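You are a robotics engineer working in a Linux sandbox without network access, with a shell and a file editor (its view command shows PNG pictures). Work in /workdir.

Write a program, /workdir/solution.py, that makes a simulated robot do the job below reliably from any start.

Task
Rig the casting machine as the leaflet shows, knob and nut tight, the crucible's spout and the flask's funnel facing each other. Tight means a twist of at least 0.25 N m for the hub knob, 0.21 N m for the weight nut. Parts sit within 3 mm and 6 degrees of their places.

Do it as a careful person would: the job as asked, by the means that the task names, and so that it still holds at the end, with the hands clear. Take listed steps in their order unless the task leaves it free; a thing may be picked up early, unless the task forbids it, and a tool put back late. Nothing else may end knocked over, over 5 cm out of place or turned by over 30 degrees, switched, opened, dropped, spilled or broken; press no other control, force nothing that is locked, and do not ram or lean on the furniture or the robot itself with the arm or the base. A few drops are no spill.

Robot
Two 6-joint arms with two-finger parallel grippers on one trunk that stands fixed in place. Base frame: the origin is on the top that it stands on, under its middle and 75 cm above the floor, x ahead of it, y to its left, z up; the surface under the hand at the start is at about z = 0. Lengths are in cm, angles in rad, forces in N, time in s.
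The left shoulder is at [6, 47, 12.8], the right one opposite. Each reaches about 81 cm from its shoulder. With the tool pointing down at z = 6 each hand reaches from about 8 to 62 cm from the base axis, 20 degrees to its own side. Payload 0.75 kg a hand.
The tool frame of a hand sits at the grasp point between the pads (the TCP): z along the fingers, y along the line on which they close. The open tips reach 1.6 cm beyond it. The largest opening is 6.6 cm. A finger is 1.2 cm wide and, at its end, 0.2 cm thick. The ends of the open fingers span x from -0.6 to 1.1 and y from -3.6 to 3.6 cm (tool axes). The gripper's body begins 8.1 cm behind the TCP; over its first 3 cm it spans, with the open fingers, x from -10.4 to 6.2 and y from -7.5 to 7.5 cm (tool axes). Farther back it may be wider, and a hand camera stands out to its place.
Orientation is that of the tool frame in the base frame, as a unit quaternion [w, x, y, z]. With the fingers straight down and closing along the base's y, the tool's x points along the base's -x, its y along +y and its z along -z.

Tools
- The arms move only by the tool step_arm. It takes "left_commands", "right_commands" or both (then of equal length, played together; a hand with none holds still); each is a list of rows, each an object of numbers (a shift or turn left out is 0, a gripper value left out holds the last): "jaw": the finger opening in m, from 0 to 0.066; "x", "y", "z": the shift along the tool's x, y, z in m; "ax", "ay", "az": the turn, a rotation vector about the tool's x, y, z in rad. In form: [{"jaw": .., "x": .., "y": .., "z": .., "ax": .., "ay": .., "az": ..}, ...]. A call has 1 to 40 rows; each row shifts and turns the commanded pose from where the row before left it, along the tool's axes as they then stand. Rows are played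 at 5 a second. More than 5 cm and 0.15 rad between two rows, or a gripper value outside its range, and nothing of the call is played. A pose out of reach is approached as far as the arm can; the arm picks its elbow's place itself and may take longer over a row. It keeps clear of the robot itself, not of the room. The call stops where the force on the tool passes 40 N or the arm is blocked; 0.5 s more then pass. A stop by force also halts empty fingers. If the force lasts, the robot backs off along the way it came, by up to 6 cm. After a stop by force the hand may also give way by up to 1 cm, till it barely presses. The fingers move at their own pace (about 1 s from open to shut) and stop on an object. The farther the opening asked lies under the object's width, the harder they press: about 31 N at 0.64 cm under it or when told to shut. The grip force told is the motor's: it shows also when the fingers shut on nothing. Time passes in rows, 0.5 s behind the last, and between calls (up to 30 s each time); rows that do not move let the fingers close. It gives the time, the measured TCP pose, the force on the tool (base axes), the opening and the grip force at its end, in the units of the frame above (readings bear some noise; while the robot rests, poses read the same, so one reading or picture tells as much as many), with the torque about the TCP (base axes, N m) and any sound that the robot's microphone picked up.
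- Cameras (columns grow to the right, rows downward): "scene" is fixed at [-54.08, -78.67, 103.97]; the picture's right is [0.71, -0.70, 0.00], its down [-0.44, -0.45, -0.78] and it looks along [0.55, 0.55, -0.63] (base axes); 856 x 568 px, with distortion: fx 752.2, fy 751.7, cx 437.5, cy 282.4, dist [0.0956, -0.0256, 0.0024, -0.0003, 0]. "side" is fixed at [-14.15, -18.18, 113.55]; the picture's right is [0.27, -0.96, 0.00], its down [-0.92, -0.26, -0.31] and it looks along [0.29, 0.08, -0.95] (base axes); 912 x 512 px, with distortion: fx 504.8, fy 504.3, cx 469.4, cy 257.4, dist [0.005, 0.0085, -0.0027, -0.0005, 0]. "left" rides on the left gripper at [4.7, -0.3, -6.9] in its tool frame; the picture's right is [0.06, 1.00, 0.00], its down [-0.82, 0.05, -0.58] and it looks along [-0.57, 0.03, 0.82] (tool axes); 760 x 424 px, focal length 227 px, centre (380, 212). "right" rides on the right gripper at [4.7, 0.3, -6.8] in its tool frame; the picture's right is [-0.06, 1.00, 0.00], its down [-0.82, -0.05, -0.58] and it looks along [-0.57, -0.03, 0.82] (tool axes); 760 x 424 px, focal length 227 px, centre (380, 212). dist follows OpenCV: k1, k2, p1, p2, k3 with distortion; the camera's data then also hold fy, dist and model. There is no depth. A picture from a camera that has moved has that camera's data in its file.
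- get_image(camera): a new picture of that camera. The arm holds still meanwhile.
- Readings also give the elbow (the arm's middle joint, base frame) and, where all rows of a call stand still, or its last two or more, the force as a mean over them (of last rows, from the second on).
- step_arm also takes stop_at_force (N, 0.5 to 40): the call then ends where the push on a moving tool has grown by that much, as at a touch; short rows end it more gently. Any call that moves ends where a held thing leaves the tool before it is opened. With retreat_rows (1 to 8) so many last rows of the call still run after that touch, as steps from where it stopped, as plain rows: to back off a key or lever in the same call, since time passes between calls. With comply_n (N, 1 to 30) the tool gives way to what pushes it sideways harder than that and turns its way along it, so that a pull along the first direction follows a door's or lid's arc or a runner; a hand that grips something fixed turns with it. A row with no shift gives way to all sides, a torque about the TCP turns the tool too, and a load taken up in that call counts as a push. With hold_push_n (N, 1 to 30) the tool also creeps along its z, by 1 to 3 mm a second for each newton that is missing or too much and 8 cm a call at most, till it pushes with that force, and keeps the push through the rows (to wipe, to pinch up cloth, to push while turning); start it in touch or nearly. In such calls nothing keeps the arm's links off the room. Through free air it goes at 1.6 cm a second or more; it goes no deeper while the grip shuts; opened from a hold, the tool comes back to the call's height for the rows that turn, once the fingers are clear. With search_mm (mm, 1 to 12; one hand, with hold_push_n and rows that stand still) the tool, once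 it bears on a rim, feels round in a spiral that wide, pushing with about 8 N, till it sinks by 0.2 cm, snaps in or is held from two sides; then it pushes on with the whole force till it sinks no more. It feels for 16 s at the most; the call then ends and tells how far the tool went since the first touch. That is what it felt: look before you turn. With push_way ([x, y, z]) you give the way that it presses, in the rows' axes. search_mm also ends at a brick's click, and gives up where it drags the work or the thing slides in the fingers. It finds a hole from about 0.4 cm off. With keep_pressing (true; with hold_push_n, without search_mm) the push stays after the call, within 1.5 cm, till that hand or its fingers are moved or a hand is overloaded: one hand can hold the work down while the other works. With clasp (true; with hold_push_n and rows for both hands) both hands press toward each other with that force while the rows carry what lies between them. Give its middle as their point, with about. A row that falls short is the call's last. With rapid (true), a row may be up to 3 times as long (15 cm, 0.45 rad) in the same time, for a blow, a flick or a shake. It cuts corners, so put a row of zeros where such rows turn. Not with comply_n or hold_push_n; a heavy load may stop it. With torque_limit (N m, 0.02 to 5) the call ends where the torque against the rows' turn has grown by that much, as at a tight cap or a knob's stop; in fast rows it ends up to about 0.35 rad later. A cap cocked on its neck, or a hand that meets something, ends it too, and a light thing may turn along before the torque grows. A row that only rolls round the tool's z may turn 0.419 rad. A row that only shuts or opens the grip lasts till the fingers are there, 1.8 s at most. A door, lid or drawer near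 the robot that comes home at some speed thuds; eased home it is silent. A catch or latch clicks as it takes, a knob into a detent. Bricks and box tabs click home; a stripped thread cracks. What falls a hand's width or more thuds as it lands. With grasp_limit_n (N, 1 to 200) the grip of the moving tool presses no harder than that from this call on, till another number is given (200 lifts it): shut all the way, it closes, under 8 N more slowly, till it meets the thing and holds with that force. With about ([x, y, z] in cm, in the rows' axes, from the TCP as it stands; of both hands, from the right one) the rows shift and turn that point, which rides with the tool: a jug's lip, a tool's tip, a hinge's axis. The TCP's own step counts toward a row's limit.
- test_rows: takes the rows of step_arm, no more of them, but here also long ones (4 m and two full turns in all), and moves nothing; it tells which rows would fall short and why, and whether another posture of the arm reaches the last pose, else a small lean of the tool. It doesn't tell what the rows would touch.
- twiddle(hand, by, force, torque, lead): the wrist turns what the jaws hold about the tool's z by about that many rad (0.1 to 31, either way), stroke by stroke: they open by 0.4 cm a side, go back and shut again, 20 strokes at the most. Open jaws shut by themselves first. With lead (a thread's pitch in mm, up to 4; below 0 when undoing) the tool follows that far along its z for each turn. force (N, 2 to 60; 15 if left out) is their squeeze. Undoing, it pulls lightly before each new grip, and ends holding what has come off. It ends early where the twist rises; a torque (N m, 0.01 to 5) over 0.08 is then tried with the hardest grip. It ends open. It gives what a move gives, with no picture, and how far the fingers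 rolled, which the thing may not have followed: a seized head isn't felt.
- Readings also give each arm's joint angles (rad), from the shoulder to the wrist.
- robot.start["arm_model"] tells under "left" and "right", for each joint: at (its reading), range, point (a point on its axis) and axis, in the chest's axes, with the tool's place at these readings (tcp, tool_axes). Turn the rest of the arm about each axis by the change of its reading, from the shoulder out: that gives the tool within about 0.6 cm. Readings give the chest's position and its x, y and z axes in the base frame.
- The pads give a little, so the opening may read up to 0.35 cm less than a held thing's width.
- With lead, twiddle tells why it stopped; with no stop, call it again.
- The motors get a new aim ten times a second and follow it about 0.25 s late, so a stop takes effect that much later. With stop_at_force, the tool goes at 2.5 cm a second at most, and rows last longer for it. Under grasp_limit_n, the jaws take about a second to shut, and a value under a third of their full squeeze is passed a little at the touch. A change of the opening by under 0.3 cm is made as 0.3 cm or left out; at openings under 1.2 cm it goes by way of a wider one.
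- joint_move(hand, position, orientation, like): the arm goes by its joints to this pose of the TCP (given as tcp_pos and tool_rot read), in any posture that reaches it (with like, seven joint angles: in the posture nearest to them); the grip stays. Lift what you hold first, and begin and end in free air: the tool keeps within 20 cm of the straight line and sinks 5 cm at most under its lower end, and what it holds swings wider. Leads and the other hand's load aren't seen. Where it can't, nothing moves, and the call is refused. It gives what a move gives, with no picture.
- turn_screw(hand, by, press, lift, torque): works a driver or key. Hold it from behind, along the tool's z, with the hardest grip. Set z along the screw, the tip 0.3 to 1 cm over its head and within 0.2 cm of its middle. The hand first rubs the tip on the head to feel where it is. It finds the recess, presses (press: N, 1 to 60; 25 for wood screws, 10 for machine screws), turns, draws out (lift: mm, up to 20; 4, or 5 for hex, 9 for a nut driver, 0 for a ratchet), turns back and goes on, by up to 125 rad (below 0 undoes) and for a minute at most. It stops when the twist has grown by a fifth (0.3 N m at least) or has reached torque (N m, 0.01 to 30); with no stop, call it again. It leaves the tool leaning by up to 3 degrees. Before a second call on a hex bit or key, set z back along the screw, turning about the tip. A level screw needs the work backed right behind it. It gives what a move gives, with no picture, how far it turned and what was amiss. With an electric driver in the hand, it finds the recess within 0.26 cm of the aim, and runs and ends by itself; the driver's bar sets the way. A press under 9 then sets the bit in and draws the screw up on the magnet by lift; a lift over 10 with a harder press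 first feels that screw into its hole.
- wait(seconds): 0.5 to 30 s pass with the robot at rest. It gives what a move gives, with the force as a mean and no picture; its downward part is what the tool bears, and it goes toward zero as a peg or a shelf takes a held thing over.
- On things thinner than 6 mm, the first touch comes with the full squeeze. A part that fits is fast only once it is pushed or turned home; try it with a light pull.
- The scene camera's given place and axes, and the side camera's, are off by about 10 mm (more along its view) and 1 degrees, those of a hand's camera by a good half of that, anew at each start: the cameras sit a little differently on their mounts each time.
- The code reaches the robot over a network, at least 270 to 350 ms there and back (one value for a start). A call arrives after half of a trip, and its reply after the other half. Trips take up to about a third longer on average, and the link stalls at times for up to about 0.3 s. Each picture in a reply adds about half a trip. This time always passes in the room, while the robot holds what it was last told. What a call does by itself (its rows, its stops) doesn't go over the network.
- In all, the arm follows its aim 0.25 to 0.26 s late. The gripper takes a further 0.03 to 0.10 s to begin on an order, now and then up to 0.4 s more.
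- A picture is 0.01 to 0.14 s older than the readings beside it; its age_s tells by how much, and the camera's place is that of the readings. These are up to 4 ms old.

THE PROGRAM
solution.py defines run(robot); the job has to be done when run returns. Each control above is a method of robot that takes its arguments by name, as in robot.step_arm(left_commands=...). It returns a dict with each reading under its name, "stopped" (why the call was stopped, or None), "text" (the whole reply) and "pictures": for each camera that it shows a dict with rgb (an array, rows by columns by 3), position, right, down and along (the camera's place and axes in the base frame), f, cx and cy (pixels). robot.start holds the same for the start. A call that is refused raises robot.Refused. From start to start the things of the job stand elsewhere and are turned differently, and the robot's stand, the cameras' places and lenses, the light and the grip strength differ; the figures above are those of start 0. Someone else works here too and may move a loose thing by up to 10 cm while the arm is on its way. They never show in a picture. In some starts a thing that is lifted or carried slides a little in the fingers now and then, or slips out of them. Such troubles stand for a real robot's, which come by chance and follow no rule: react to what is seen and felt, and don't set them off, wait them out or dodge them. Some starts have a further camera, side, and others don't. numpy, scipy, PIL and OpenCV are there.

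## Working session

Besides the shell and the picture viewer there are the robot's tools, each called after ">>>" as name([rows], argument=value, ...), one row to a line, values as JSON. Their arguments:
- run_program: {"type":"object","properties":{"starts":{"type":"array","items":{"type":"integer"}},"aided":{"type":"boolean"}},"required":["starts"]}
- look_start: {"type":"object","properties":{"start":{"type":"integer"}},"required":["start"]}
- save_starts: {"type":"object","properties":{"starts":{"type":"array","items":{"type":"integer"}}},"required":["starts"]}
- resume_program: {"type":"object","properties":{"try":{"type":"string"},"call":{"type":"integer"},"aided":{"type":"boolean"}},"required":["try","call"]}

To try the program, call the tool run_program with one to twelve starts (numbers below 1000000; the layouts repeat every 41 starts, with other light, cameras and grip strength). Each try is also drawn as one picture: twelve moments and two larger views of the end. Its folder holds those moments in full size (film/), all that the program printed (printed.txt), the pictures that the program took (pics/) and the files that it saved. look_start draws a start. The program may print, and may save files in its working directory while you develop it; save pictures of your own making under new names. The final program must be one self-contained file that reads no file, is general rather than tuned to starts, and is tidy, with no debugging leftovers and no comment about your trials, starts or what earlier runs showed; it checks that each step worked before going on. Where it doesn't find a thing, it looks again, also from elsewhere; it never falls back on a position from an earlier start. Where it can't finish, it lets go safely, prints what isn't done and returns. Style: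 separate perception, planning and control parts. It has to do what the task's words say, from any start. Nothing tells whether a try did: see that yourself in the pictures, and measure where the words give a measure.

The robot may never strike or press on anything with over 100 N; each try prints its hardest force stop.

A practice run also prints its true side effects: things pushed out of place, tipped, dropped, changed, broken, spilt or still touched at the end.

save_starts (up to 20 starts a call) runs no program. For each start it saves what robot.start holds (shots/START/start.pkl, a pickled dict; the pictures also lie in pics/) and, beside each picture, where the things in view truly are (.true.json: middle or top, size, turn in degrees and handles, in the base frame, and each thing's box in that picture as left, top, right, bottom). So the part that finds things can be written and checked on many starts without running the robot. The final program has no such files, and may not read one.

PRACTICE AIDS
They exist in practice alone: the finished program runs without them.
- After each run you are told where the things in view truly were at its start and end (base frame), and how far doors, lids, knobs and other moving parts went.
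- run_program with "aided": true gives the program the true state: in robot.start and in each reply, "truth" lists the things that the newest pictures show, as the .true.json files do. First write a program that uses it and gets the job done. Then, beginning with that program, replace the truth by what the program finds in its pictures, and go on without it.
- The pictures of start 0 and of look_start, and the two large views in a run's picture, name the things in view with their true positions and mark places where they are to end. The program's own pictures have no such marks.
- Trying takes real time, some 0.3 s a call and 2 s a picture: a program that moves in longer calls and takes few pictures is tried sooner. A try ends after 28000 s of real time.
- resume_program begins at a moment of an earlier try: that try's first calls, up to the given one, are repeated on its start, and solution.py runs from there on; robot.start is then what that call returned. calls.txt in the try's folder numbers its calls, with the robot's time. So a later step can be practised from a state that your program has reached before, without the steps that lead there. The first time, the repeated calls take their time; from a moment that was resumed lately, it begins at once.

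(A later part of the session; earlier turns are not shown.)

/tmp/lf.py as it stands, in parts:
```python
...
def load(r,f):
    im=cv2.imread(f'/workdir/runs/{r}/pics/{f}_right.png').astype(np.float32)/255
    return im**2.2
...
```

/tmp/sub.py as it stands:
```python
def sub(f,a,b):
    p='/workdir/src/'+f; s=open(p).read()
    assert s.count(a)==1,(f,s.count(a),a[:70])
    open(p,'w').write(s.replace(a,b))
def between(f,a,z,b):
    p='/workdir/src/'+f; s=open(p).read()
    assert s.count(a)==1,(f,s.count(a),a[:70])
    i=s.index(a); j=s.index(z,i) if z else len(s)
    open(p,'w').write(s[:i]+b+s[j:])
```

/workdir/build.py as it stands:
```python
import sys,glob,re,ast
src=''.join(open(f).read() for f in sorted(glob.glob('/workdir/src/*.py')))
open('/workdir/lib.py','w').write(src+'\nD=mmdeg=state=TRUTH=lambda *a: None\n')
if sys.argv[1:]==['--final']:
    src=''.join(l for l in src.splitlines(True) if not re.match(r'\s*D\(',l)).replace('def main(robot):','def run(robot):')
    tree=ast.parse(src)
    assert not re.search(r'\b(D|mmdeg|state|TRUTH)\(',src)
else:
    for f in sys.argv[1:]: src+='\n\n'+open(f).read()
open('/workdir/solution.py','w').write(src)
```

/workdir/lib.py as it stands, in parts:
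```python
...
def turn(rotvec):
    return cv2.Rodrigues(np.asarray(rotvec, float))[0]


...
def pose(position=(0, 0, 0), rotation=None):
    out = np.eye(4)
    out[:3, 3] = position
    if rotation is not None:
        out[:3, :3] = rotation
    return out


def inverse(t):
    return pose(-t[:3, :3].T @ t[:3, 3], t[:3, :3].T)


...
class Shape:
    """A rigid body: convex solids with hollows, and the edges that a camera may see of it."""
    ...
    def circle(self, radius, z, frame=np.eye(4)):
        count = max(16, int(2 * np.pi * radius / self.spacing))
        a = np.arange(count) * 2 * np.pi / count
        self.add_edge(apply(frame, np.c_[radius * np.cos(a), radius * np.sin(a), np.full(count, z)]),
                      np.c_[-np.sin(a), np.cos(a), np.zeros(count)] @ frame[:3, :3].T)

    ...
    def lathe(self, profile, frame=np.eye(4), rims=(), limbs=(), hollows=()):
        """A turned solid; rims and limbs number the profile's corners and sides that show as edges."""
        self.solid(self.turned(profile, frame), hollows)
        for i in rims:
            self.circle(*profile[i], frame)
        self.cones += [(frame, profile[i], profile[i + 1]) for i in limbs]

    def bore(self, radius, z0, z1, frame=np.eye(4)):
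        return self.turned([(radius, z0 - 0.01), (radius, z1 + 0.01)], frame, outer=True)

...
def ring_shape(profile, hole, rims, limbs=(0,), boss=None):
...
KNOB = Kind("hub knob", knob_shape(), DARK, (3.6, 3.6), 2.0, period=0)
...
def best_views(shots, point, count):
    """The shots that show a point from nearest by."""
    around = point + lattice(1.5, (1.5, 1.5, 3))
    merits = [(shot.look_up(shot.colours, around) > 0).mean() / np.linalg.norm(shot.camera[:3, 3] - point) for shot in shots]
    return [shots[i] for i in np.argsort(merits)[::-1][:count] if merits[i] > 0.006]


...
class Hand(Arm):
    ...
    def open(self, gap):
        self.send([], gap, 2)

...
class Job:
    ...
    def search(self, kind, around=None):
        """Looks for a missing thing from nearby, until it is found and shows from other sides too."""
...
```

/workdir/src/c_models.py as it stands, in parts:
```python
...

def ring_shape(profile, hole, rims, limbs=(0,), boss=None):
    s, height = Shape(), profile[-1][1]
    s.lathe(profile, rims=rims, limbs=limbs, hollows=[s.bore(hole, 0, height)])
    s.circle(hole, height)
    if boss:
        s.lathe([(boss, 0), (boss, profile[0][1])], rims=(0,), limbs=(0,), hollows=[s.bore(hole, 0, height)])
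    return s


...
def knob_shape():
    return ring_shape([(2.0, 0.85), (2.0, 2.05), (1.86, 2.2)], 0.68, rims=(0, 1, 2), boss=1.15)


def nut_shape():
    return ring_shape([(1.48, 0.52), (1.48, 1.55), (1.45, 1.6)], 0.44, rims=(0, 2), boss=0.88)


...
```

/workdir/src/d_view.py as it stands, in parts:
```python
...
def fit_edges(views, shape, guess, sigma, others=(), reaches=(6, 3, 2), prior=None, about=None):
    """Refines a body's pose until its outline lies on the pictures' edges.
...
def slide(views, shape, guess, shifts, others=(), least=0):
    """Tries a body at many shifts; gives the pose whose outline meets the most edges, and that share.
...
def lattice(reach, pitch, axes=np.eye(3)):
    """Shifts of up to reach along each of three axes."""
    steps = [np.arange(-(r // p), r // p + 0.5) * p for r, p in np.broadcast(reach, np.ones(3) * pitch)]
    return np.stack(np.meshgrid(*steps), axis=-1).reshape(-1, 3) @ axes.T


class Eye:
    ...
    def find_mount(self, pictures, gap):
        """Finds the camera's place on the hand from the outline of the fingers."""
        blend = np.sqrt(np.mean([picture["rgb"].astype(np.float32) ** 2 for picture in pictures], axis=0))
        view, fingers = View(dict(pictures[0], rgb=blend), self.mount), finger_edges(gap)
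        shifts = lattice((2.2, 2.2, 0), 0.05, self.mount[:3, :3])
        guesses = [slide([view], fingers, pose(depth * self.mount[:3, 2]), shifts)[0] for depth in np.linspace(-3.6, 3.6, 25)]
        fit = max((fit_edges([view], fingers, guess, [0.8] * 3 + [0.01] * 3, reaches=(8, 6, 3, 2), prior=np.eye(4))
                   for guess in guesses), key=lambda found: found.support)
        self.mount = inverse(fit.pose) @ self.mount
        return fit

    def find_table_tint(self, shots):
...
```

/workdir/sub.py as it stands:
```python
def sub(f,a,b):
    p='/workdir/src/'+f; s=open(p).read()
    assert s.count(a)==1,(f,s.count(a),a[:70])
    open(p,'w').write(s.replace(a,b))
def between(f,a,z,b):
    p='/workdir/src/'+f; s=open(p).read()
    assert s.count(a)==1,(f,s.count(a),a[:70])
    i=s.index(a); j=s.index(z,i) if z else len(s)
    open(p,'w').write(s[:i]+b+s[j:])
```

View /tmp/m.png

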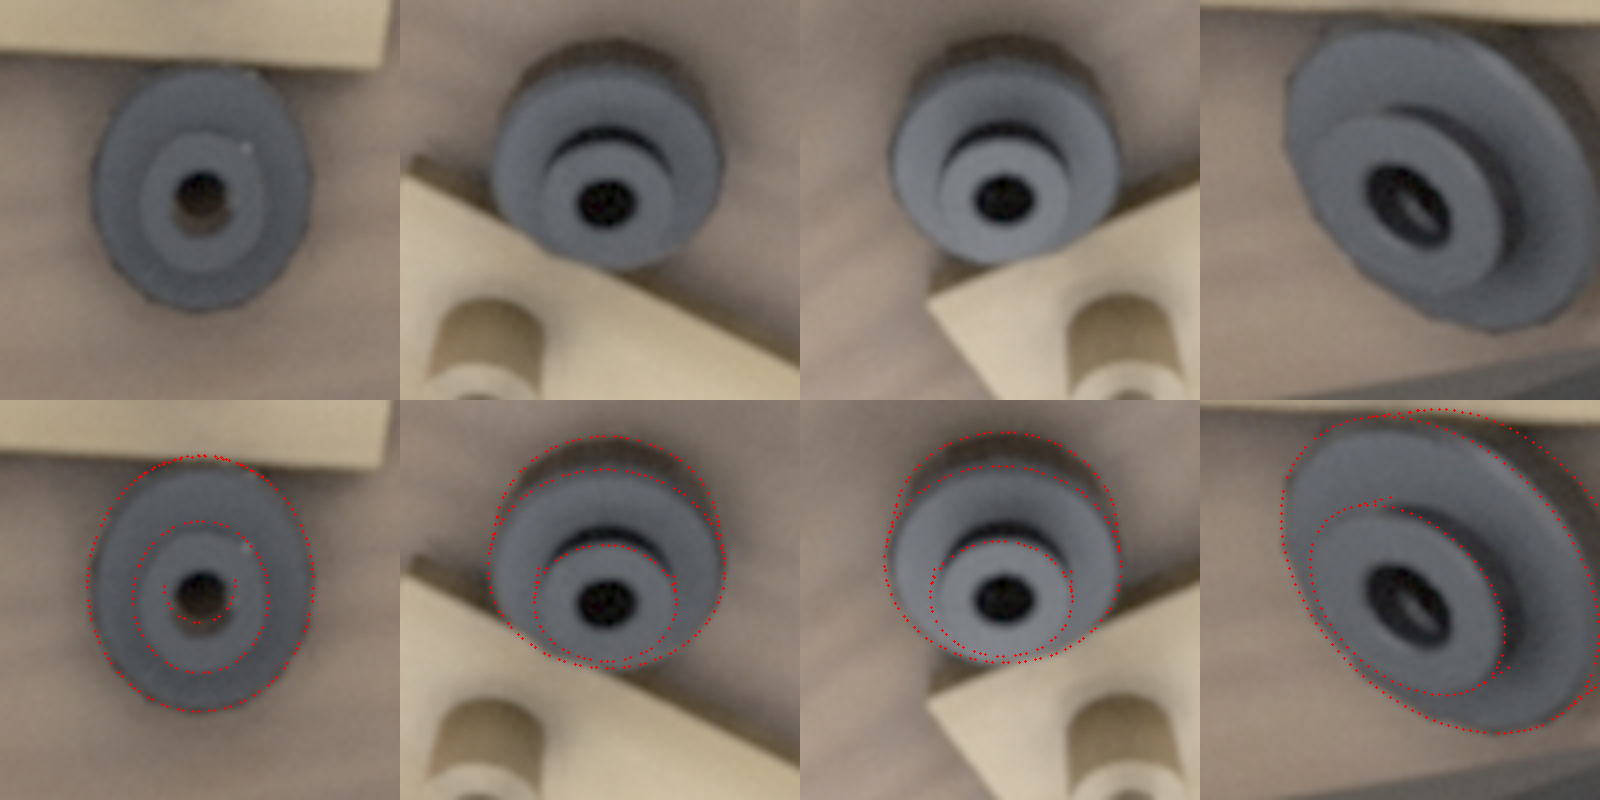

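```bash
cd /workdir; ./ask a <<'E'
L=FR['search']; shots=L['shots']
w=pose([47.98,37.53,2.25],turn(np.pi*X))
def ks(hole=0.5,boss=1.15,r0=2.0,z0=0.85,r1=2.0):
    s=ring_shape([(r0, z0), (r1, 2.05), (1.86, 2.2)], 0.68, rims=(0, 1, 2), boss=boss)
    if hole: s.circle(hole,0)
    return s
def score(sh):
    out=[]
    for s in shots:
        f=fit_edges([s],sh,slide([s],sh,w,lattice((.6,.6,.3),.1))[0],[.3,.3,.1,.02,.02,.1],(),(5,3,2)); out.append(f.support)
    return np.round(out,2), np.mean(out).round(3)
print(score(ks(0)))
for h in (0.44,0.47,0.5,0.53): print('hole',h,score(ks(h)))
for b in (1.05,1.1,1.15): print('boss',b,score(ks(0.49,b)))
for r in (1.9,1.95,2.0): print('r0',r,score(ks(0.49,1.1,r)))
for z in (0.7,0.8,0.9,1.0): print('z0',z,score(ks(0.49,1.1,1.95,z)))
for r in (1.9,1.95,2.0): print('r1',r,score(ks(0.49,1.1,1.95,0.85,r)))
E
```

```text
(array([0.47, 0.5 , 0.38, 0.49, 0.47, 0.5 ]), np.float64(0.469))
hole 0.44 (array([0.44, 0.48, 0.38, 0.47, 0.44, 0.46]), np.float64(0.445))
hole 0.47 (array([0.45, 0.5 , 0.39, 0.47, 0.46, 0.47]), np.float64(0.456))
hole 0.5 (array([0.46, 0.51, 0.38, 0.49, 0.47, 0.49]), np.float64(0.469))
hole 0.53 (array([0.47, 0.52, 0.38, 0.51, 0.49, 0.53]), np.float64(0.484))
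boss 1.05 (array([0.48, 0.52, 0.56, 0.54, 0.52, 0.57]), np.float64(0.531))
boss 1.1 (array([0.44, 0.5 , 0.41, 0.52, 0.51, 0.54]), np.float64(0.487))
boss 1.15 (array([0.46, 0.5 , 0.39, 0.49, 0.46, 0.49]), np.float64(0.463))
r0 1.9 (array([0.5 , 0.54, 0.42, 0.52, 0.53, 0.42]), np.float64(0.488))
r0 1.95 (array([0.48, 0.49, 0.44, 0.5 , 0.5 , 0.47]), np.float64(0.481))
r0 2.0 (array([0.44, 0.5 , 0.41, 0.52, 0.51, 0.54]), np.float64(0.487))
z0 0.7 (array([0.51, 0.53, 0.36, 0.55, 0.56, 0.39]), np.float64(0.485))
z0 0.8 (array([0.5 , 0.52, 0.47, 0.5 , 0.52, 0.43]), np.float64(0.488))
z0 0.9 (array([0.47, 0.47, 0.37, 0.49, 0.49, 0.5 ]), np.float64(0.466))
z0 1.0 (array([0.42, 0.43, 0.31, 0.44, 0.49, 0.52]), np.float64(0.435))
r1 1.9 (array([0.43, 0.51, 0.45, 0.5 , 0.53, 0.53]), np.float64(0.489))
r1 1.95 (array([0.46, 0.44, 0.37, 0.49, 0.47, 0.52]), np.float64(0.46))
r1 2.0 (array([0.48, 0.49, 0.44, 0.5 , 0.5 , 0.47]), np.float64(0.481))
```

```bash
cd /workdir; ./ask a <<'E'
L=FR['search']; shots=L['shots']
w=pose([47.98,37.53,2.25],turn(np.pi*X))
def ks(p):
    hole,boss,r0,z0,r1,zb=p
    s=ring_shape([(r0, z0), (r1, 2.05), (1.86, 2.2)], 0.68, rims=(0, 1, 2), boss=boss)
    s.circle(hole,zb)
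    return s
guess={s:slide([s],ks([.55,1.05,1.95,.8,2,0]),w,lattice((.6,.6,.3),.1))[0] for s in shots}
def score(p):
    sh=ks(p); return np.mean([fit_edges([s],sh,guess[s],[.3,.3,.1,.02,.02,.1],(),(5,3,2)).support for s in shots])
p=np.array([.55,1.05,1.95,.8,2,0]); best=score(p)
for step in (0.06,0.03,0.03,0.02):
    for i in range(5):
        for d in (-step,step):
            while True:
                q=p.copy(); q[i]+=d; sc=score(q)
                if sc>best+0.001: p,best=q,sc
                else: break
    print(p,best)
E
```

```text
[0.55 1.05 1.89 0.68 2.   0.  ] 0.5916823575285948
[0.55 1.05 1.89 0.68 2.   0.  ] 0.5916823575285948
[0.55 1.05 1.89 0.68 2.   0.  ] 0.5916823575285948
[0.55 1.05 1.89 0.68 2.   0.  ] 0.5916823575285948
```

```bash
cd /workdir; ./ask a <<'E'
def k2(rims,boss=1.05,hole=0.55):
    s=ring_shape([(1.87,0.7),(2.0, 0.85), (2.0, 2.05), (1.86, 2.2)], 0.68, rims=rims, limbs=(1,), boss=boss)
    s.circle(hole,0); return s
cands={'old':KNOB.shape,'all':k2((0,1,2,3)),'no1':k2((0,2,3)),'no0':k2((1,2,3))}
up=best_views(scene.survey,np.array([54.6,35.66,1.5]),5)
wu=pose([54.6,35.66,0])
for name,sh in cands.items():
    a=[fit_edges([s],sh,guess[s],[.3,.3,.1,.02,.02,.1],(),(5,3,2)).support for s in shots]
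    b=[fit_edges([s],sh,wu,[.3,.3,.1,.02,.02,.1],(),(5,3,2)) for s in up]
    print(name,np.round(a,2),np.round([f.support for f in b],2),[f.count for f in b])
E
```

```text
old [0.42 0.5  0.44 0.49 0.45 0.49] [0.68 0.65 0.61 0.67 0.64] [97, 154, 170, 93, 54]
all [0.58 0.56 0.5  0.61 0.61 0.57] [0.66 0.66 0.61 0.67 0.64] [103, 158, 173, 97, 58]
no1 [0.66 0.62 0.45 0.66 0.68 0.53] [0.66 0.62 0.59 0.64 0.66] [87, 131, 145, 81, 51]
no0 [0.54 0.56 0.59 0.58 0.56 0.59] [0.68 0.65 0.61 0.67 0.66] [95, 154, 169, 93, 52]
```

```bash
cd /workdir; pkill -f srv.py; cat > /tmp/e.py <<'E'
from sub import *
sub('c_models.py','''def ring_shape(profile, hole, rims, limbs=(0,), boss=None):
    s, height = Shape(), profile[-1][1]
    s.lathe(profile, rims=rims, limbs=limbs, hollows=[s.bore(hole, 0, height)])
    s.circle(hole, height)
    if boss:
        s.lathe([(boss, 0), (boss, profile[0][1])], rims=(0,), limbs=(0,), hollows=[s.bore(hole, 0, height)])
    return s
''','''def ring_shape(profile, hole, rims, limbs=(0,)):
    s, height = Shape(), profile[-1][1]
    s.lathe(profile, rims=rims, limbs=limbs, hollows=[s.bore(hole, 0, height)])
    s.circle(hole, height)
    return s


def with_boss(s, radius, height, hole):
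    s.lathe([(radius, 0), (radius, height)], rims=(0,), limbs=(0,), hollows=[s.bore(hole, 0, height)])
    s.circle(hole, 0)
    return s
''')
sub('c_models.py','''    return ring_shape([(2.0, 0.85), (2.0, 2.05), (1.86, 2.2)], 0.68, rims=(0, 1, 2), boss=1.15)
''','''    disc = ring_shape([(1.87, 0.7), (2.0, 0.85), (2.0, 2.05), (1.86, 2.2)], 0.68, rims=(0, 1, 2, 3), limbs=(1,))
    return with_boss(disc, 1.05, 0.7, 0.55)
''')
sub('c_models.py','''    return ring_shape([(1.48, 0.52), (1.48, 1.55), (1.45, 1.6)], 0.44, rims=(0, 2), boss=0.88)
''','''    return with_boss(ring_shape([(1.48, 0.52), (1.48, 1.55), (1.45, 1.6)], 0.44, rims=(0, 2)), 0.88, 0.52, 0.44)
''')
sub('d_view.py','''        self.mount = inverse(fit.pose) @ self.mount
        return fit
''','''        self.mount = inverse(fit.pose) @ self.mount
''')
E
./py /tmp/e.py; python3 build.py x_dev.py; ./py offplan.py 0 22 2>&1 | tail -30
```

```text
0 arm 1 wash 2 knob 4 weig 0 weig 1 weig 3(28,0) nut 3 carr 4 crad>16(44,0) crad 0 flas 1 cruc 2(-15,0) rod 1 4s
22 crad>4 arm 3(15,0) wash 8(44,0) knob 0 weig 0 weig 1 weig 4(-15,0) nut 1 carr 3 crad 0 flas>9(0,7) flas 0 cruc 0 rod 1 6s
```

>>> run_program(starts=[113,114,115,116,117,118,119,120], aided=true)

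```text
start 113: the program ran to its end; ended at 2093 s after 936 calls; force stops 0; side effects: none; picture: runs/041_start113/film.png
truly, at the start (base frame, cm): casting arm middle [18.4, -15.5, 3.7], turned -179.0 degrees; thick washer middle [30.0, -6.4, 0.4], turned 55.0 degrees; counterweight middle [10.6, 16.8, 0.7], turned -155.0 degrees; counterweight middle [44.9, 12.7, 0.7], turned 9.0 degrees; counterweight middle [45.9, 23.5, 1.7], turned 78.0 degrees; stop rod middle [44.2, 32.9, 6.0], turned -83.0 degrees; flask cradle middle [44.3, -23.0, 1.4], turned -123.0 degrees; plaster flask middle [8.9, -25.7, 2.5], turned 36.0 degrees; crucible carriage middle [23.7, -30.6, 0.9], turned 6.0 degrees; crucible middle [43.2, -6.9, 1.9], turned -165.0 degrees; hub knob middle [35.9, 47.3, 1.1], turned 94.0 degrees; weight nut middle [15.1, 31.1, 0.8], turned 66.0 degrees; flask chock middle [34.5, -23.0, 1.2], turned -90.0 degrees; arm rest middle [23.0, 1.5, 0.6], turned -90.0 degrees; weight board middle [34.7, 28.2, 1.5], turned -83.0 degrees; casting machine leaflet middle [60.1, -1.7, 13.3], turned -90.0 degrees
truly, at the end (base frame, cm): casting arm middle [37.5, -0.3, 9.9], turned -90.0 degrees; thick washer middle [37.5, 1.5, 7.8], turned 127.0 degrees; counterweight middle [37.6, 13.0, 10.9], turned 115.0 degrees; counterweight middle [37.6, 13.0, 8.1], turned 9.0 degrees; counterweight middle [37.5, 13.0, 9.5], turned -8.0 degrees; stop rod middle [33.9, -3.7, 5.8], turned -19.0 degrees; flask cradle middle [37.6, -12.6, 8.7], turned 90.0 degrees; plaster flask middle [37.6, -12.7, 11.0], turned -90.0 degrees; crucible carriage middle [37.6, -5.6, 8.3], turned -90.0 degrees; crucible middle [37.6, -6.3, 10.1], turned -90.0 degrees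; hub knob middle [37.5, 1.5, 9.3], turned -159.0 degrees; weight nut middle [37.5, 13.0, 12.4], turned 96.0 degrees; stepped stick middle [37.0, -51.5, 8.0], turned -90.0 degrees; end knob middle [29.5, -51.5, 2.0], turned -90.0 degrees; stick board middle [33.5, -51.5, 1.0], turned -90.0 degrees; weight board middle [34.7, 28.2, 1.5], turned -83.0 degrees
The machine is rigged.
calls 936 cpu 59 MB 288

start 114: the program ran to its end; ended at 2003 s after 896 calls; force stops 0; side effects: none; picture: runs/041_start114/film.png
truly, at the start (base frame, cm): casting arm middle [28.2, 2.6, 4.5], turned -75.0 degrees; thick washer middle [47.1, 12.3, 0.4], turned 56.0 degrees; counterweight middle [58.2, 34.1, 0.7], turned -150.0 degrees; counterweight middle [9.8, 34.3, 0.7], turned -24.0 degrees; counterweight middle [47.0, 19.8, 0.7], turned -111.0 degrees; stop rod middle [45.1, 37.5, 6.0], turned -90.0 degrees; flask cradle middle [18.6, -30.2, 1.4], turned -28.0 degrees; plaster flask middle [20.5, -19.4, 2.5], turned 53.0 degrees; crucible carriage middle [50.5, -22.9, 0.9], turned 160.0 degrees; crucible middle [48.2, -32.6, 1.9], turned -92.0 degrees; hub knob middle [39.2, 21.1, 1.1], turned 1.0 degrees; weight nut middle [58.9, 41.8, 0.8], turned 117.0 degrees; flask chock middle [34.5, -18.0, 1.2], turned -90.0 degrees; arm rest middle [23.7, 1.9, 0.6], turned -89.0 degrees; casting machine leaflet middle [61.9, 6.5, 13.3], turned -90.0 degrees; weight board middle [35.0, 34.1, 1.5], turned -90.0 degrees
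truly, at the end (base frame, cm): casting arm middle [37.5, 4.7, 9.9], turned -90.0 degrees; thick washer middle [37.5, 6.5, 7.8], turned -25.0 degrees; counterweight middle [37.6, 18.0, 8.1], turned -125.0 degrees; counterweight middle [37.6, 18.0, 10.9], turned 93.0 degrees; counterweight middle [37.5, 18.1, 9.5], turned -86.0 degrees; stop rod middle [33.9, 1.3, 5.8], turned 64.0 degrees; flask cradle middle [37.4, -7.6, 8.7], turned -90.0 degrees; plaster flask middle [37.4, -7.7, 11.0], turned -90.0 degrees; crucible carriage middle [37.4, -0.6, 8.3], turned 90.0 degrees; crucible middle [37.4, -1.3, 10.1], turned -90.0 degrees; hub knob middle [37.5, 6.5, 9.3], turned -57.0 degrees; weight nut middle [37.6, 18.0, 12.4], turned -97.0 degrees; stepped stick middle [37.0, -46.5, 8.0], turned -90.0 degrees; end knob middle [29.5, -46.5, 2.0], turned -90.0 degrees; stick board middle [33.5, -46.5, 1.0], turned -90.0 degrees; weight board middle [35.0, 34.1, 1.5], turned -90.0 degrees
Trouble: the left arm was held up (stopped in row 19 (left hand): the held thing left the tool; the commanded pose is now the measured one)
The machine is rigged.
calls 896 cpu 59 MB 274

start 115: the program ran to its end; ended at 1968 s after 866 calls; force stops 0; side effects: none; picture: runs/041_start115/film.png
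truly, at the start (base frame, cm): casting arm middle [23.0, -12.8, 4.9], turned -87.0 degrees; thick washer middle [12.4, 20.0, 0.4], turned 163.0 degrees; counterweight middle [31.6, 28.4, 1.7], turned -17.0 degrees; counterweight middle [28.0, 8.5, 0.7], turned -114.0 degrees; counterweight middle [38.0, 38.3, 0.7], turned 74.0 degrees; stop rod middle [45.5, 27.0, 6.0], turned -90.0 degrees; flask cradle middle [41.7, -32.4, 1.4], turned 175.0 degrees; plaster flask middle [44.0, -40.5, 2.5], turned -176.0 degrees; crucible carriage middle [22.0, -44.5, 0.9], turned -155.0 degrees; crucible middle [33.7, -19.0, 1.9], turned 148.0 degrees; hub knob middle [43.0, 3.2, 1.1], turned 86.0 degrees; weight nut middle [9.4, 10.2, 0.8], turned 86.0 degrees; flask chock middle [34.5, -28.0, 1.2], turned -90.0 degrees; stepped stick middle [37.0, -56.5, 8.0], turned -90.0 degrees; weight board middle [35.5, 23.5, 1.5], turned -90.0 degrees; end knob middle [29.5, -56.5, 2.0], turned -90.0 degrees
truly, at the end (base frame, cm): casting arm middle [37.5, -5.3, 9.9], turned -90.0 degrees; thick washer middle [37.5, -3.5, 7.8], turned -127.0 degrees; counterweight middle [37.5, 8.0, 8.1], turned -67.0 degrees; counterweight middle [37.5, 8.1, 9.5], turned 7.0 degrees; counterweight middle [37.5, 8.0, 10.9], turned 175.0 degrees; stop rod middle [33.9, -8.7, 5.8], turned -5.0 degrees; flask cradle middle [37.6, -17.7, 8.7], turned -90.0 degrees; plaster flask middle [37.6, -17.7, 11.0], turned -90.0 degrees; crucible carriage middle [37.5, -10.6, 8.3], turned 90.0 degrees; crucible middle [37.5, -11.3, 10.1], turned -90.0 degrees; hub knob middle [37.5, -3.5, 9.3], turned -35.0 degrees; weight nut middle [37.5, 8.0, 12.4], turned -72.0 degrees; stepped stick middle [37.0, -56.5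, 8.0], turned -90.0 degrees; end knob middle [29.5, -56.5, 2.0], turned -90.0 degrees; stick board middle [33.5, -56.5, 1.0], turned -90.0 degrees; flask chock middle [34.5, -28.0, 1.2], turned -90.0 degrees
The machine is rigged.
calls 866 cpu 53 MB 283

start 116: the program ran to its end; ended at 2150 s after 939 calls; force stops 0; side effects: none; picture: runs/041_start116/film.png
truly, at the start (base frame, cm): casting arm middle [16.3, -1.6, 4.1], turned -85.0 degrees; thick washer middle [11.1, 28.5, 0.4], turned -101.0 degrees; counterweight middle [27.2, -6.4, 1.4], turned 72.0 degrees; counterweight middle [22.2, 25.8, 1.7], turned -105.0 degrees; counterweight middle [35.0, 10.8, 0.7], turned -21.0 degrees; stop rod middle [36.1, 34.4, 6.0], turned -88.0 degrees; flask cradle middle [16.4, -28.9, 1.4], turned 0.0 degrees; plaster flask middle [33.9, -40.0, 2.5], turned -117.0 degrees; crucible carriage middle [0.7, -30.6, 0.9], turned -50.0 degrees; crucible middle [36.4, -26.2, 1.9], turned -127.0 degrees; hub knob middle [50.2, 27.4, 1.1], turned 15.0 degrees; weight nut middle [23.5, 9.0, 0.9], turned -86.0 degrees; casting machine leaflet middle [51.8, -1.4, 13.3], turned -90.0 degrees; flask chock middle [24.5, -23.0, 1.2], turned -90.0 degrees; arm rest middle [10.7, 3.8, 0.6], turned -85.0 degrees; weight board middle [26.3, 30.5, 1.5], turned -88.0 degrees
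truly, at the end (base frame, cm): casting arm middle [27.5, -0.3, 9.9], turned -90.0 degrees; thick washer middle [27.5, 1.6, 7.8], turned -158.0 degrees; counterweight middle [27.7, 13.0, 8.1], turned -98.0 degrees; counterweight middle [27.7, 13.0, 9.5], turned 40.0 degrees; counterweight middle [27.6, 13.0, 10.9], turned 67.0 degrees; stop rod middle [23.9, -3.7, 5.8], turned 14.0 degrees; flask cradle middle [27.4, -12.7, 8.7], turned 90.0 degrees; plaster flask middle [27.4, -12.7, 11.0], turned -90.0 degrees; crucible carriage middle [27.5, -5.8, 8.3], turned -90.0 degrees; crucible middle [27.4, -6.5, 10.1], turned -90.0 degrees; hub knob middle [27.5, 1.5, 9.3], turned -36.0 degrees; weight nut middle [27.6, 13.0, 12.4], turned 137.0 degrees; stepped stick middle [27.0, -51.5, 8.0], turned -90.0 degrees; end knob middle [19.5, -51.5, 2.0], turned -90.0 degrees; stick board middle [23.5, -51.5, 1.0], turned -90.0 degrees; weight board middle [26.2, 30.5, 1.5], turned -88.0 degrees
Trouble: the left arm was held up (stopped in row 8 (left hand): the held thing left the tool; the commanded pose is now the measured one)
The machine is rigged.
calls 939 cpu 66 MB 272

start 117: the program ran to its end; ended at 2226 s after 931 calls; force stops 0; side effects: none; picture: runs/041_start117/film.png
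truly, at the start (base frame, cm): casting arm middle [17.2, -3.3, 4.1], turned -85.0 degrees; thick washer middle [46.2, 5.6, 0.4], turned -14.0 degrees; counterweight middle [39.3, 9.7, 0.7], turned 40.0 degrees; counterweight middle [18.7, 33.7, 0.7], turned -157.0 degrees; counterweight middle [30.1, 18.3, 1.7], turned -10.0 degrees; stop rod middle [45.5, 27.0, 6.0], turned -90.0 degrees; flask cradle middle [35.6, -19.4, 1.4], turned 4.0 degrees; plaster flask middle [26.3, -35.8, 2.5], turned 79.0 degrees; crucible carriage middle [14.2, -24.6, 0.9], turned -176.0 degrees; crucible middle [44.4, -24.6, 1.9], turned -87.0 degrees; hub knob middle [6.8, 15.9, 1.1], turned 97.0 degrees; weight nut middle [48.1, 11.0, 0.8], turned 170.0 degrees; flask chock middle [34.5, -28.0, 1.2], turned -90.0 degrees; arm rest middle [22.6, -3.0, 0.6], turned -85.0 degrees; weight board middle [35.5, 23.5, 1.5], turned -90.0 degrees; casting machine leaflet middle [61.9, -3.5, 13.3], turned -90.0 degrees
truly, at the end (base frame, cm): casting arm middle [37.5, -5.3, 9.9], turned -90.0 degrees; thick washer middle [37.5, -3.5, 7.8], turned -69.0 degrees; counterweight middle [37.5, 8.0, 10.9], turned 42.0 degrees; counterweight middle [37.5, 8.0, 9.5], turned -39.0 degrees; counterweight middle [37.5, 8.0, 8.1], turned -97.0 degrees; stop rod middle [33.9, -8.7, 5.8], turned -23.0 degrees; flask cradle middle [37.4, -17.6, 8.8], turned 90.0 degrees; plaster flask middle [37.4, -17.8, 11.0], turned -90.0 degrees; crucible carriage middle [37.5, -10.6, 8.3], turned 90.0 degrees; crucible middle [37.5, -11.3, 10.2], turned -91.0 degrees; hub knob middle [37.5, -3.5, 9.3], turned -97.0 degrees; weight nut middle [37.5, 8.0, 12.4], turned -67.0 degrees; stepped stick middle [37.0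, -56.5, 8.0], turned -90.0 degrees; end knob middle [29.5, -56.5, 2.0], turned -90.0 degrees; stick board middle [33.5, -56.5, 1.0], turned -90.0 degrees; flask chock middle [34.5, -28.0, 1.2], turned -90.0 degrees
Trouble: the left arm does not reach that far
The machine is rigged.
calls 931 cpu 68 MB 281

start 118: the program ran to its end; ended at 2195 s after 951 calls; force stops 0; side effects: none; picture: runs/041_start118/film.png
truly, at the start (base frame, cm): casting arm middle [18.5, 9.5, 4.3], turned 55.0 degrees; thick washer middle [15.2, 28.7, 0.4], turned 58.0 degrees; counterweight middle [42.0, 18.3, 0.7], turned 130.0 degrees; counterweight middle [55.1, 35.4, 0.7], turned 61.0 degrees; counterweight middle [25.1, 39.9, 1.7], turned -131.0 degrees; stop rod middle [45.5, 37.0, 6.0], turned -90.0 degrees; flask cradle middle [13.1, -16.5, 1.4], turned 37.0 degrees; plaster flask middle [38.3, -8.8, 2.5], turned 14.0 degrees; crucible carriage middle [14.8, -26.6, 0.9], turned 27.0 degrees; crucible middle [37.6, -29.3, 1.9], turned -35.0 degrees; hub knob middle [43.8, 49.0, 1.1], turned -46.0 degrees; weight nut middle [38.5, 28.2, 1.8], turned -149.0 degrees; arm rest middle [26.6, 11.0, 0.6], turned -99.0 degrees; flask chock middle [34.5, -18.0, 1.2], turned -90.0 degrees; weight board middle [35.5, 33.5, 1.5], turned -90.0 degrees; casting machine leaflet middle [61.0, 2.8, 13.3], turned -92.0 degrees
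truly, at the end (base frame, cm): casting arm middle [37.5, 4.7, 9.9], turned -90.0 degrees; thick washer middle [37.5, 6.4, 7.8], turned 23.0 degrees; counterweight middle [37.5, 18.0, 10.9], turned -53.0 degrees; counterweight middle [37.6, 18.0, 9.5], turned -123.0 degrees; counterweight middle [37.6, 18.0, 8.1], turned -159.0 degrees; stop rod middle [33.9, 1.3, 5.8], turned -31.0 degrees; flask cradle middle [37.5, -7.7, 8.7], turned 90.0 degrees; plaster flask middle [37.5, -7.7, 11.0], turned -90.0 degrees; crucible carriage middle [37.6, -0.8, 8.3], turned -90.0 degrees; crucible middle [37.6, -1.5, 10.1], turned -90.0 degrees; hub knob middle [37.5, 6.5, 9.3], turned 171.0 degrees; weight nut middle [37.6, 18.0, 12.4], turned 58.0 degrees; stepped stick middle [37.0, -46.5, 8.0], turned -90.0 degrees; end knob middle [29.5, -46.5, 2.0], turned -90.0 degrees; stick board middle [33.5, -46.5, 1.0], turned -90.0 degrees; weight board middle [35.5, 33.4, 1.5], turned -90.0 degrees
Trouble: the left arm was held up (stopped in row 8 (left hand): the held thing left the tool; the commanded pose is now the measured one)
Trouble: the right arm does not reach that far
The machine is rigged.
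calls 951 cpu 60 MB 274

start 119: the program ran to its end; ended at 2507 s after 1030 calls; force stops 0; side effects: none; picture: runs/041_start119/film.png
truly, at the start (base frame, cm): casting arm middle [21.6, -1.1, 3.7], turned 96.0 degrees; thick washer middle [28.3, 33.4, 0.4], turned -152.0 degrees; counterweight middle [31.3, 6.7, 0.7], turned 165.0 degrees; counterweight middle [55.6, 20.8, 0.7], turned 112.0 degrees; counterweight middle [40.7, -10.3, 0.7], turned 122.0 degrees; stop rod middle [40.5, 27.0, 6.0], turned -90.0 degrees; flask cradle middle [32.5, -15.4, 1.4], turned -134.0 degrees; plaster flask middle [44.9, 1.2, 2.5], turned 85.0 degrees; crucible carriage middle [6.5, -31.1, 0.9], turned -82.0 degrees; crucible middle [16.0, -25.1, 1.9], turned -83.0 degrees; hub knob middle [6.2, 27.4, 1.1], turned -177.0 degrees; weight nut middle [4.7, 9.1, 0.8], turned 59.0 degrees; flask chock middle [29.5, -28.0, 1.2], turned -90.0 degrees; weight board middle [30.5, 23.5, 1.5], turned -90.0 degrees; arm rest middle [17.0, -4.2, 0.6], turned -85.0 degrees; casting machine leaflet middle [56.7, -5.7, 13.3], turned -89.0 degrees
truly, at the end (base frame, cm): casting arm middle [32.5, -5.3, 9.9], turned -90.0 degrees; thick washer middle [32.5, -3.5, 7.8], turned -113.0 degrees; counterweight middle [32.5, 8.1, 8.1], turned 51.0 degrees; counterweight middle [32.6, 8.0, 9.5], turned 96.0 degrees; counterweight middle [32.6, 8.0, 10.9], turned 157.0 degrees; stop rod middle [28.9, -8.7, 5.8], turned -11.0 degrees; flask cradle middle [32.5, -17.6, 8.7], turned -90.0 degrees; plaster flask middle [32.5, -17.6, 11.0], turned -90.0 degrees; crucible carriage middle [32.5, -10.7, 8.3], turned 90.0 degrees; crucible middle [32.5, -11.4,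 10.1], turned -90.0 degrees; hub knob middle [32.5, -3.5, 9.3], turned -100.0 degrees; weight nut middle [32.5, 8.0, 12.4], turned 44.0 degrees; stepped stick middle [32.0, -56.5, 8.0], turned -90.0 degrees; end knob middle [24.5, -56.5, 2.0], turned -90.0 degrees; stick board middle [28.5, -56.5, 1.0], turned -90.0 degrees; flask chock middle [29.5, -28.0, 1.2], turned -90.0 degrees
The machine is rigged.
calls 1030 cpu 89 MB 308

start 120: the program ran to its end; ended at 2291 s after 981 calls; force stops 0; side effects: none; picture: runs/041_start120/film.png
truly, at the start (base frame, cm): casting arm middle [25.0, 1.5, 3.7], turned -95.0 degrees; thick washer middle [48.5, 11.6, 0.4], turned -82.0 degrees; counterweight middle [31.6, 47.5, 0.7], turned 38.0 degrees; counterweight middle [34.0, 26.0, 1.6], turned 70.0 degrees; counterweight middle [54.9, 30.0, 0.7], turned 88.0 degrees; stop rod middle [46.3, 36.7, 6.0], turned -89.0 degrees; flask cradle middle [20.4, -31.1, 1.4], turned -112.0 degrees; plaster flask middle [41.4, -9.3, 2.5], turned 48.0 degrees; crucible carriage middle [4.7, -10.1, 0.9], turned 175.0 degrees; crucible middle [35.0, -34.6, 1.9], turned 134.0 degrees; hub knob middle [44.5, 19.0, 1.1], turned -159.0 degrees; weight nut middle [14.6, 23.3, 0.8], turned 158.0 degrees; flask chock middle [34.5, -18.0, 1.2], turned -90.0 degrees; arm rest middle [20.2, 3.2, 0.6], turned -96.0 degrees; casting machine leaflet middle [62.2, -0.2, 13.3], turned -90.0 degrees; weight board middle [36.4, 33.0, 1.5], turned -89.0 degrees
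truly, at the end (base frame, cm): casting arm middle [37.5, 4.7, 9.9], turned -90.0 degrees; thick washer middle [37.5, 6.5, 7.8], turned -83.0 degrees; counterweight middle [37.5, 18.0, 8.1], turned 163.0 degrees; counterweight middle [37.6, 18.0, 10.9], turned -128.0 degrees; counterweight middle [37.6, 18.0, 9.5], turned 44.0 degrees; stop rod middle [33.9, 1.3, 5.8], turned -111.0 degrees; flask cradle middle [37.4, -7.7, 8.8], turned -90.0 degrees; plaster flask middle [37.4, -7.6, 11.0], turned -90.0 degrees; crucible carriage middle [37.4, -0.7, 8.3], turned -91.0 degrees; crucible middle [37.4, -1.4, 10.2], turned -90.0 degrees; hub knob middle [37.5, 6.5, 9.3], turned -138.0 degrees; weight nut middle [37.5, 18.0, 12.4], turned 145.0 degrees; stepped stick middle [37.0, -46.5, 8.0], turned -90.0 degrees; end knob middle [29.5, -46.5, 2.0], turned -90.0 degrees; stick board middle [33.5, -46.5, 1.0], turned -90.0 degrees; weight board middle [36.3, 33.0, 1.5], turned -88.0 degrees
Trouble: the left arm was held up (stopped in row 7 (left hand): the held thing left the tool; the commanded pose is now the measured one)
The machine is rigged.
calls 981 cpu 60 MB 267
```

```bash
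cd /workdir; for s in 117 118; do grep -B7 -A3 "does not reach" runs/041_start$s/log.txt | cut -c1-200; echo; done; ./py - <<'E'
import pickle,glob,re,collections
def recs(run):
    with open(run+'/record.pkl','rb') as f:
        while True:
            try: yield pickle.load(f)
            except EOFError: return
C=collections.Counter(); keys=set()
for run in sorted(glob.glob('/workdir/runs/04[01]_*')):
    for n,r in enumerate(recs(run)):
        if n==0: continue
        keys|=set(r[2].keys())
        for k,v in r[2].items():
            if 'sound' in k or 'heard' in k: C[(re.sub(r'[\d.]+','#',str(v)))]+=1
        t=r[2].get('text','')
        for line in t.split('\n'):
            if re.search('crack|thud|click|sound',line): C[re.sub(r'[\d.]+','#',line)[:100]]+=1
print(keys); print(C.most_common(12))
E
```

```text
[459]   loose weight sup 0.58 cov 1.00 n 225 [ 0.5  0.4 -0.  -0.8  0.9 -0.6]
[460] at grasp [ 0.8  0.4  0.9 -0.   0.   0.2] gap 5.80/0 F [0.3 0.  1.1] Tz -0.02 j5 -2.11
[461] closed gap 4.54/26 F [0.8 0.2 3.4] Tz -0.05 j5 -2.12
[463]   held sup 0.56 n 233 [-0.4  0.1 -0.3  0.5 -0.3 -0.9] moved 0.63 n 231 [-0.1 -0.1 -1.5  0.2  2.5 -0.5]
[463] route 1.17 31 [37.25  8.66 18.13]
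[465]   held sup 0.20 n 205 [ 0.3 -0.2  0.1  0.4 -0.4 -0.2] moved 0.73 n 160 [ 6.7  0.4 -2.4 -0.4 41.6  0.4]
[465]   machine 0.75 [(273, 0.73), (208, 0.67)] [ 0.  -0.1  0.  -0.  -0.2 -0. ] [-0.1  0.1 -0.   0.  -0.  -0.1]
[465] TROUBLE the left arm does not reach that far ['gap 4.20/26 F [ 2.2 -2.1 -1.1] Tz -0.01 j5 0.11', 'gap 6.58/0 F [-0.1  0.1 -1.1] Tz -0.01 j5 0.06']
[467] route 0.32 21 [57.59 32.02  5.42]
[469]   held sup 0.71 n 160 [ 0.   0.2  0.1 -0.1  0.   0.1] moved 0.80 n 96 [-1.8 -0.3  4.1  0.2 -0.9  0.3]
[471]   press 0.40 behind -0.13 [-1.  -0.9 -5.3 -0.1  0.2 -0. ] gap 4.20/26 F [ 0.6  0.  -0.6] Tz 0.03 j5 -1.99

[827]   wobble 0.64 [ 1.7  0.9  0.8 -1.8  3.2  0.4] gap 4.44/16 F [0.4 0.3 0.7] Tz -0.03 j5 -0.27
[828]   wobble 0.72 [ 2.1  1.7 -1.2  4.7 -0.7  0.4] gap 4.44/16 F [1.3 1.7 1.1] Tz -0.02 j5 -0.44
[829]   wobble 0.80 [ 2.6  1.9 -0.2 -1.7 -4.2  0.1] gap 4.44/16 F [-1.3 -2.   2. ] Tz 0.00 j5 -0.15
[830]   wobble 0.88 [ 2.2  1.6  0.  -1.2  2.7  0.5] gap 4.44/16 F [2.5 3.5 2.5] Tz -0.03 j5 -0.28
[831]   wobble 0.96 [ 2.8  2.  -1.1  4.7 -0.7  0.6] gap 4.44/16 F [1.2 2.  1.5] Tz 0.03 j5 -0.45
[832]   held sup 0.14 n 118 [ 0.3  0.4 -0.1  0.   0.3  0.3] moved 0.47 n 53 [ 6.3  0.8 -7.5  0.  17.4 -0. ]
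[832]   machine 0.71 [(86, 0.53), (34, 0.49)] [ 0.4  0.6 -0.5  0.1 -0.  -0. ] [ 0. -0.  0. -0.  0.  0.]
[832] TROUBLE the right arm does not reach that far ['gap 6.57/0 F [ 0.2  0.1 -0.9] Tz -0.04 j5 0.11', 'gap 4.44/16 F [1.2 2.  1.5] Tz 0.03 j5 -0.45']
[836] ===== crucible : crucible cost 1.7 (0, 1, 2) 0.0 None [37.67 -1.81  8.67] tilt 0.23
[836] route 0.00 23 [ 28. -45.  30.]
[837] route 0.00 19 [38.19  1.83 19.72]

{'stopped in row 15 (left hand)', 'stopped in row 5 (left hand)', 'stopped in row 13 (right hand)', 'right_finger_gap', 'stopped in row 32 (left hand)', 'stopped in row 3 (right hand)', 'left_contact_force', 'stopped in row 18 (left hand)', 'truth', 'taken', 'stopped in row 20 (left hand)', 'stopped in row 9 (left hand)', 'right_tool_rot', 'stopped in row 14 (left hand)', 'stopped in row 19 (left hand)', 'stopped in row 23 (left hand)', 'stopped in row 6 (left hand)', 'left_finger_force', 'stopped in row 40 (left hand)', 'left_tcp_pos', 'left_tool_rot', 'left_elbow', 'left_ft_torque', 'pictures', 'stopped in row 8 (left hand)', 'stopped in row 17 (right hand)', "right joints allow a turn about the tool's z of", 'text', 'stopped in row 29 (left hand)', 'right_mean force', 'stopped in row 22 (left hand)', 'stopped in row 31 (left hand)', 'stopped in row 7 (left hand)', 'left_joint angles', 'stopped in row 10 (left hand)', 'stopped in row 11 (left hand)', 'chest position', 'clock', 'right_elbow', 'right_joint angles', 'chest axes', 'right_tcp_pos', 'heard', 'right_finger_force', 'right_contact_force', 'stopped in row 21 (left hand)', 'left_finger_gap', 'stopped in row 3 (left hand)', 'stopped in row 30 (left hand)', 'stopped in row 28 (left hand)', 'left_mean force', 'stopped in row 8 (right hand)', 'stopped in row 13 (left hand)', 'stopped', 'stopped in row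 4 (left hand)', 'stopped in row 26 (left hand)', 'stopped in row 7 (right hand)', "left joints allow a turn about the tool's z of", 'stopped in row 39 (right hand)', 'right_ft_torque', 'stopped in row 12 (right hand)', 'stopped in row 25 (left hand)', 'stopped in row 16 (left hand)', 'stopped in row 12 (left hand)'}
[('thud', 2), ('heard: thud', 2)]
```

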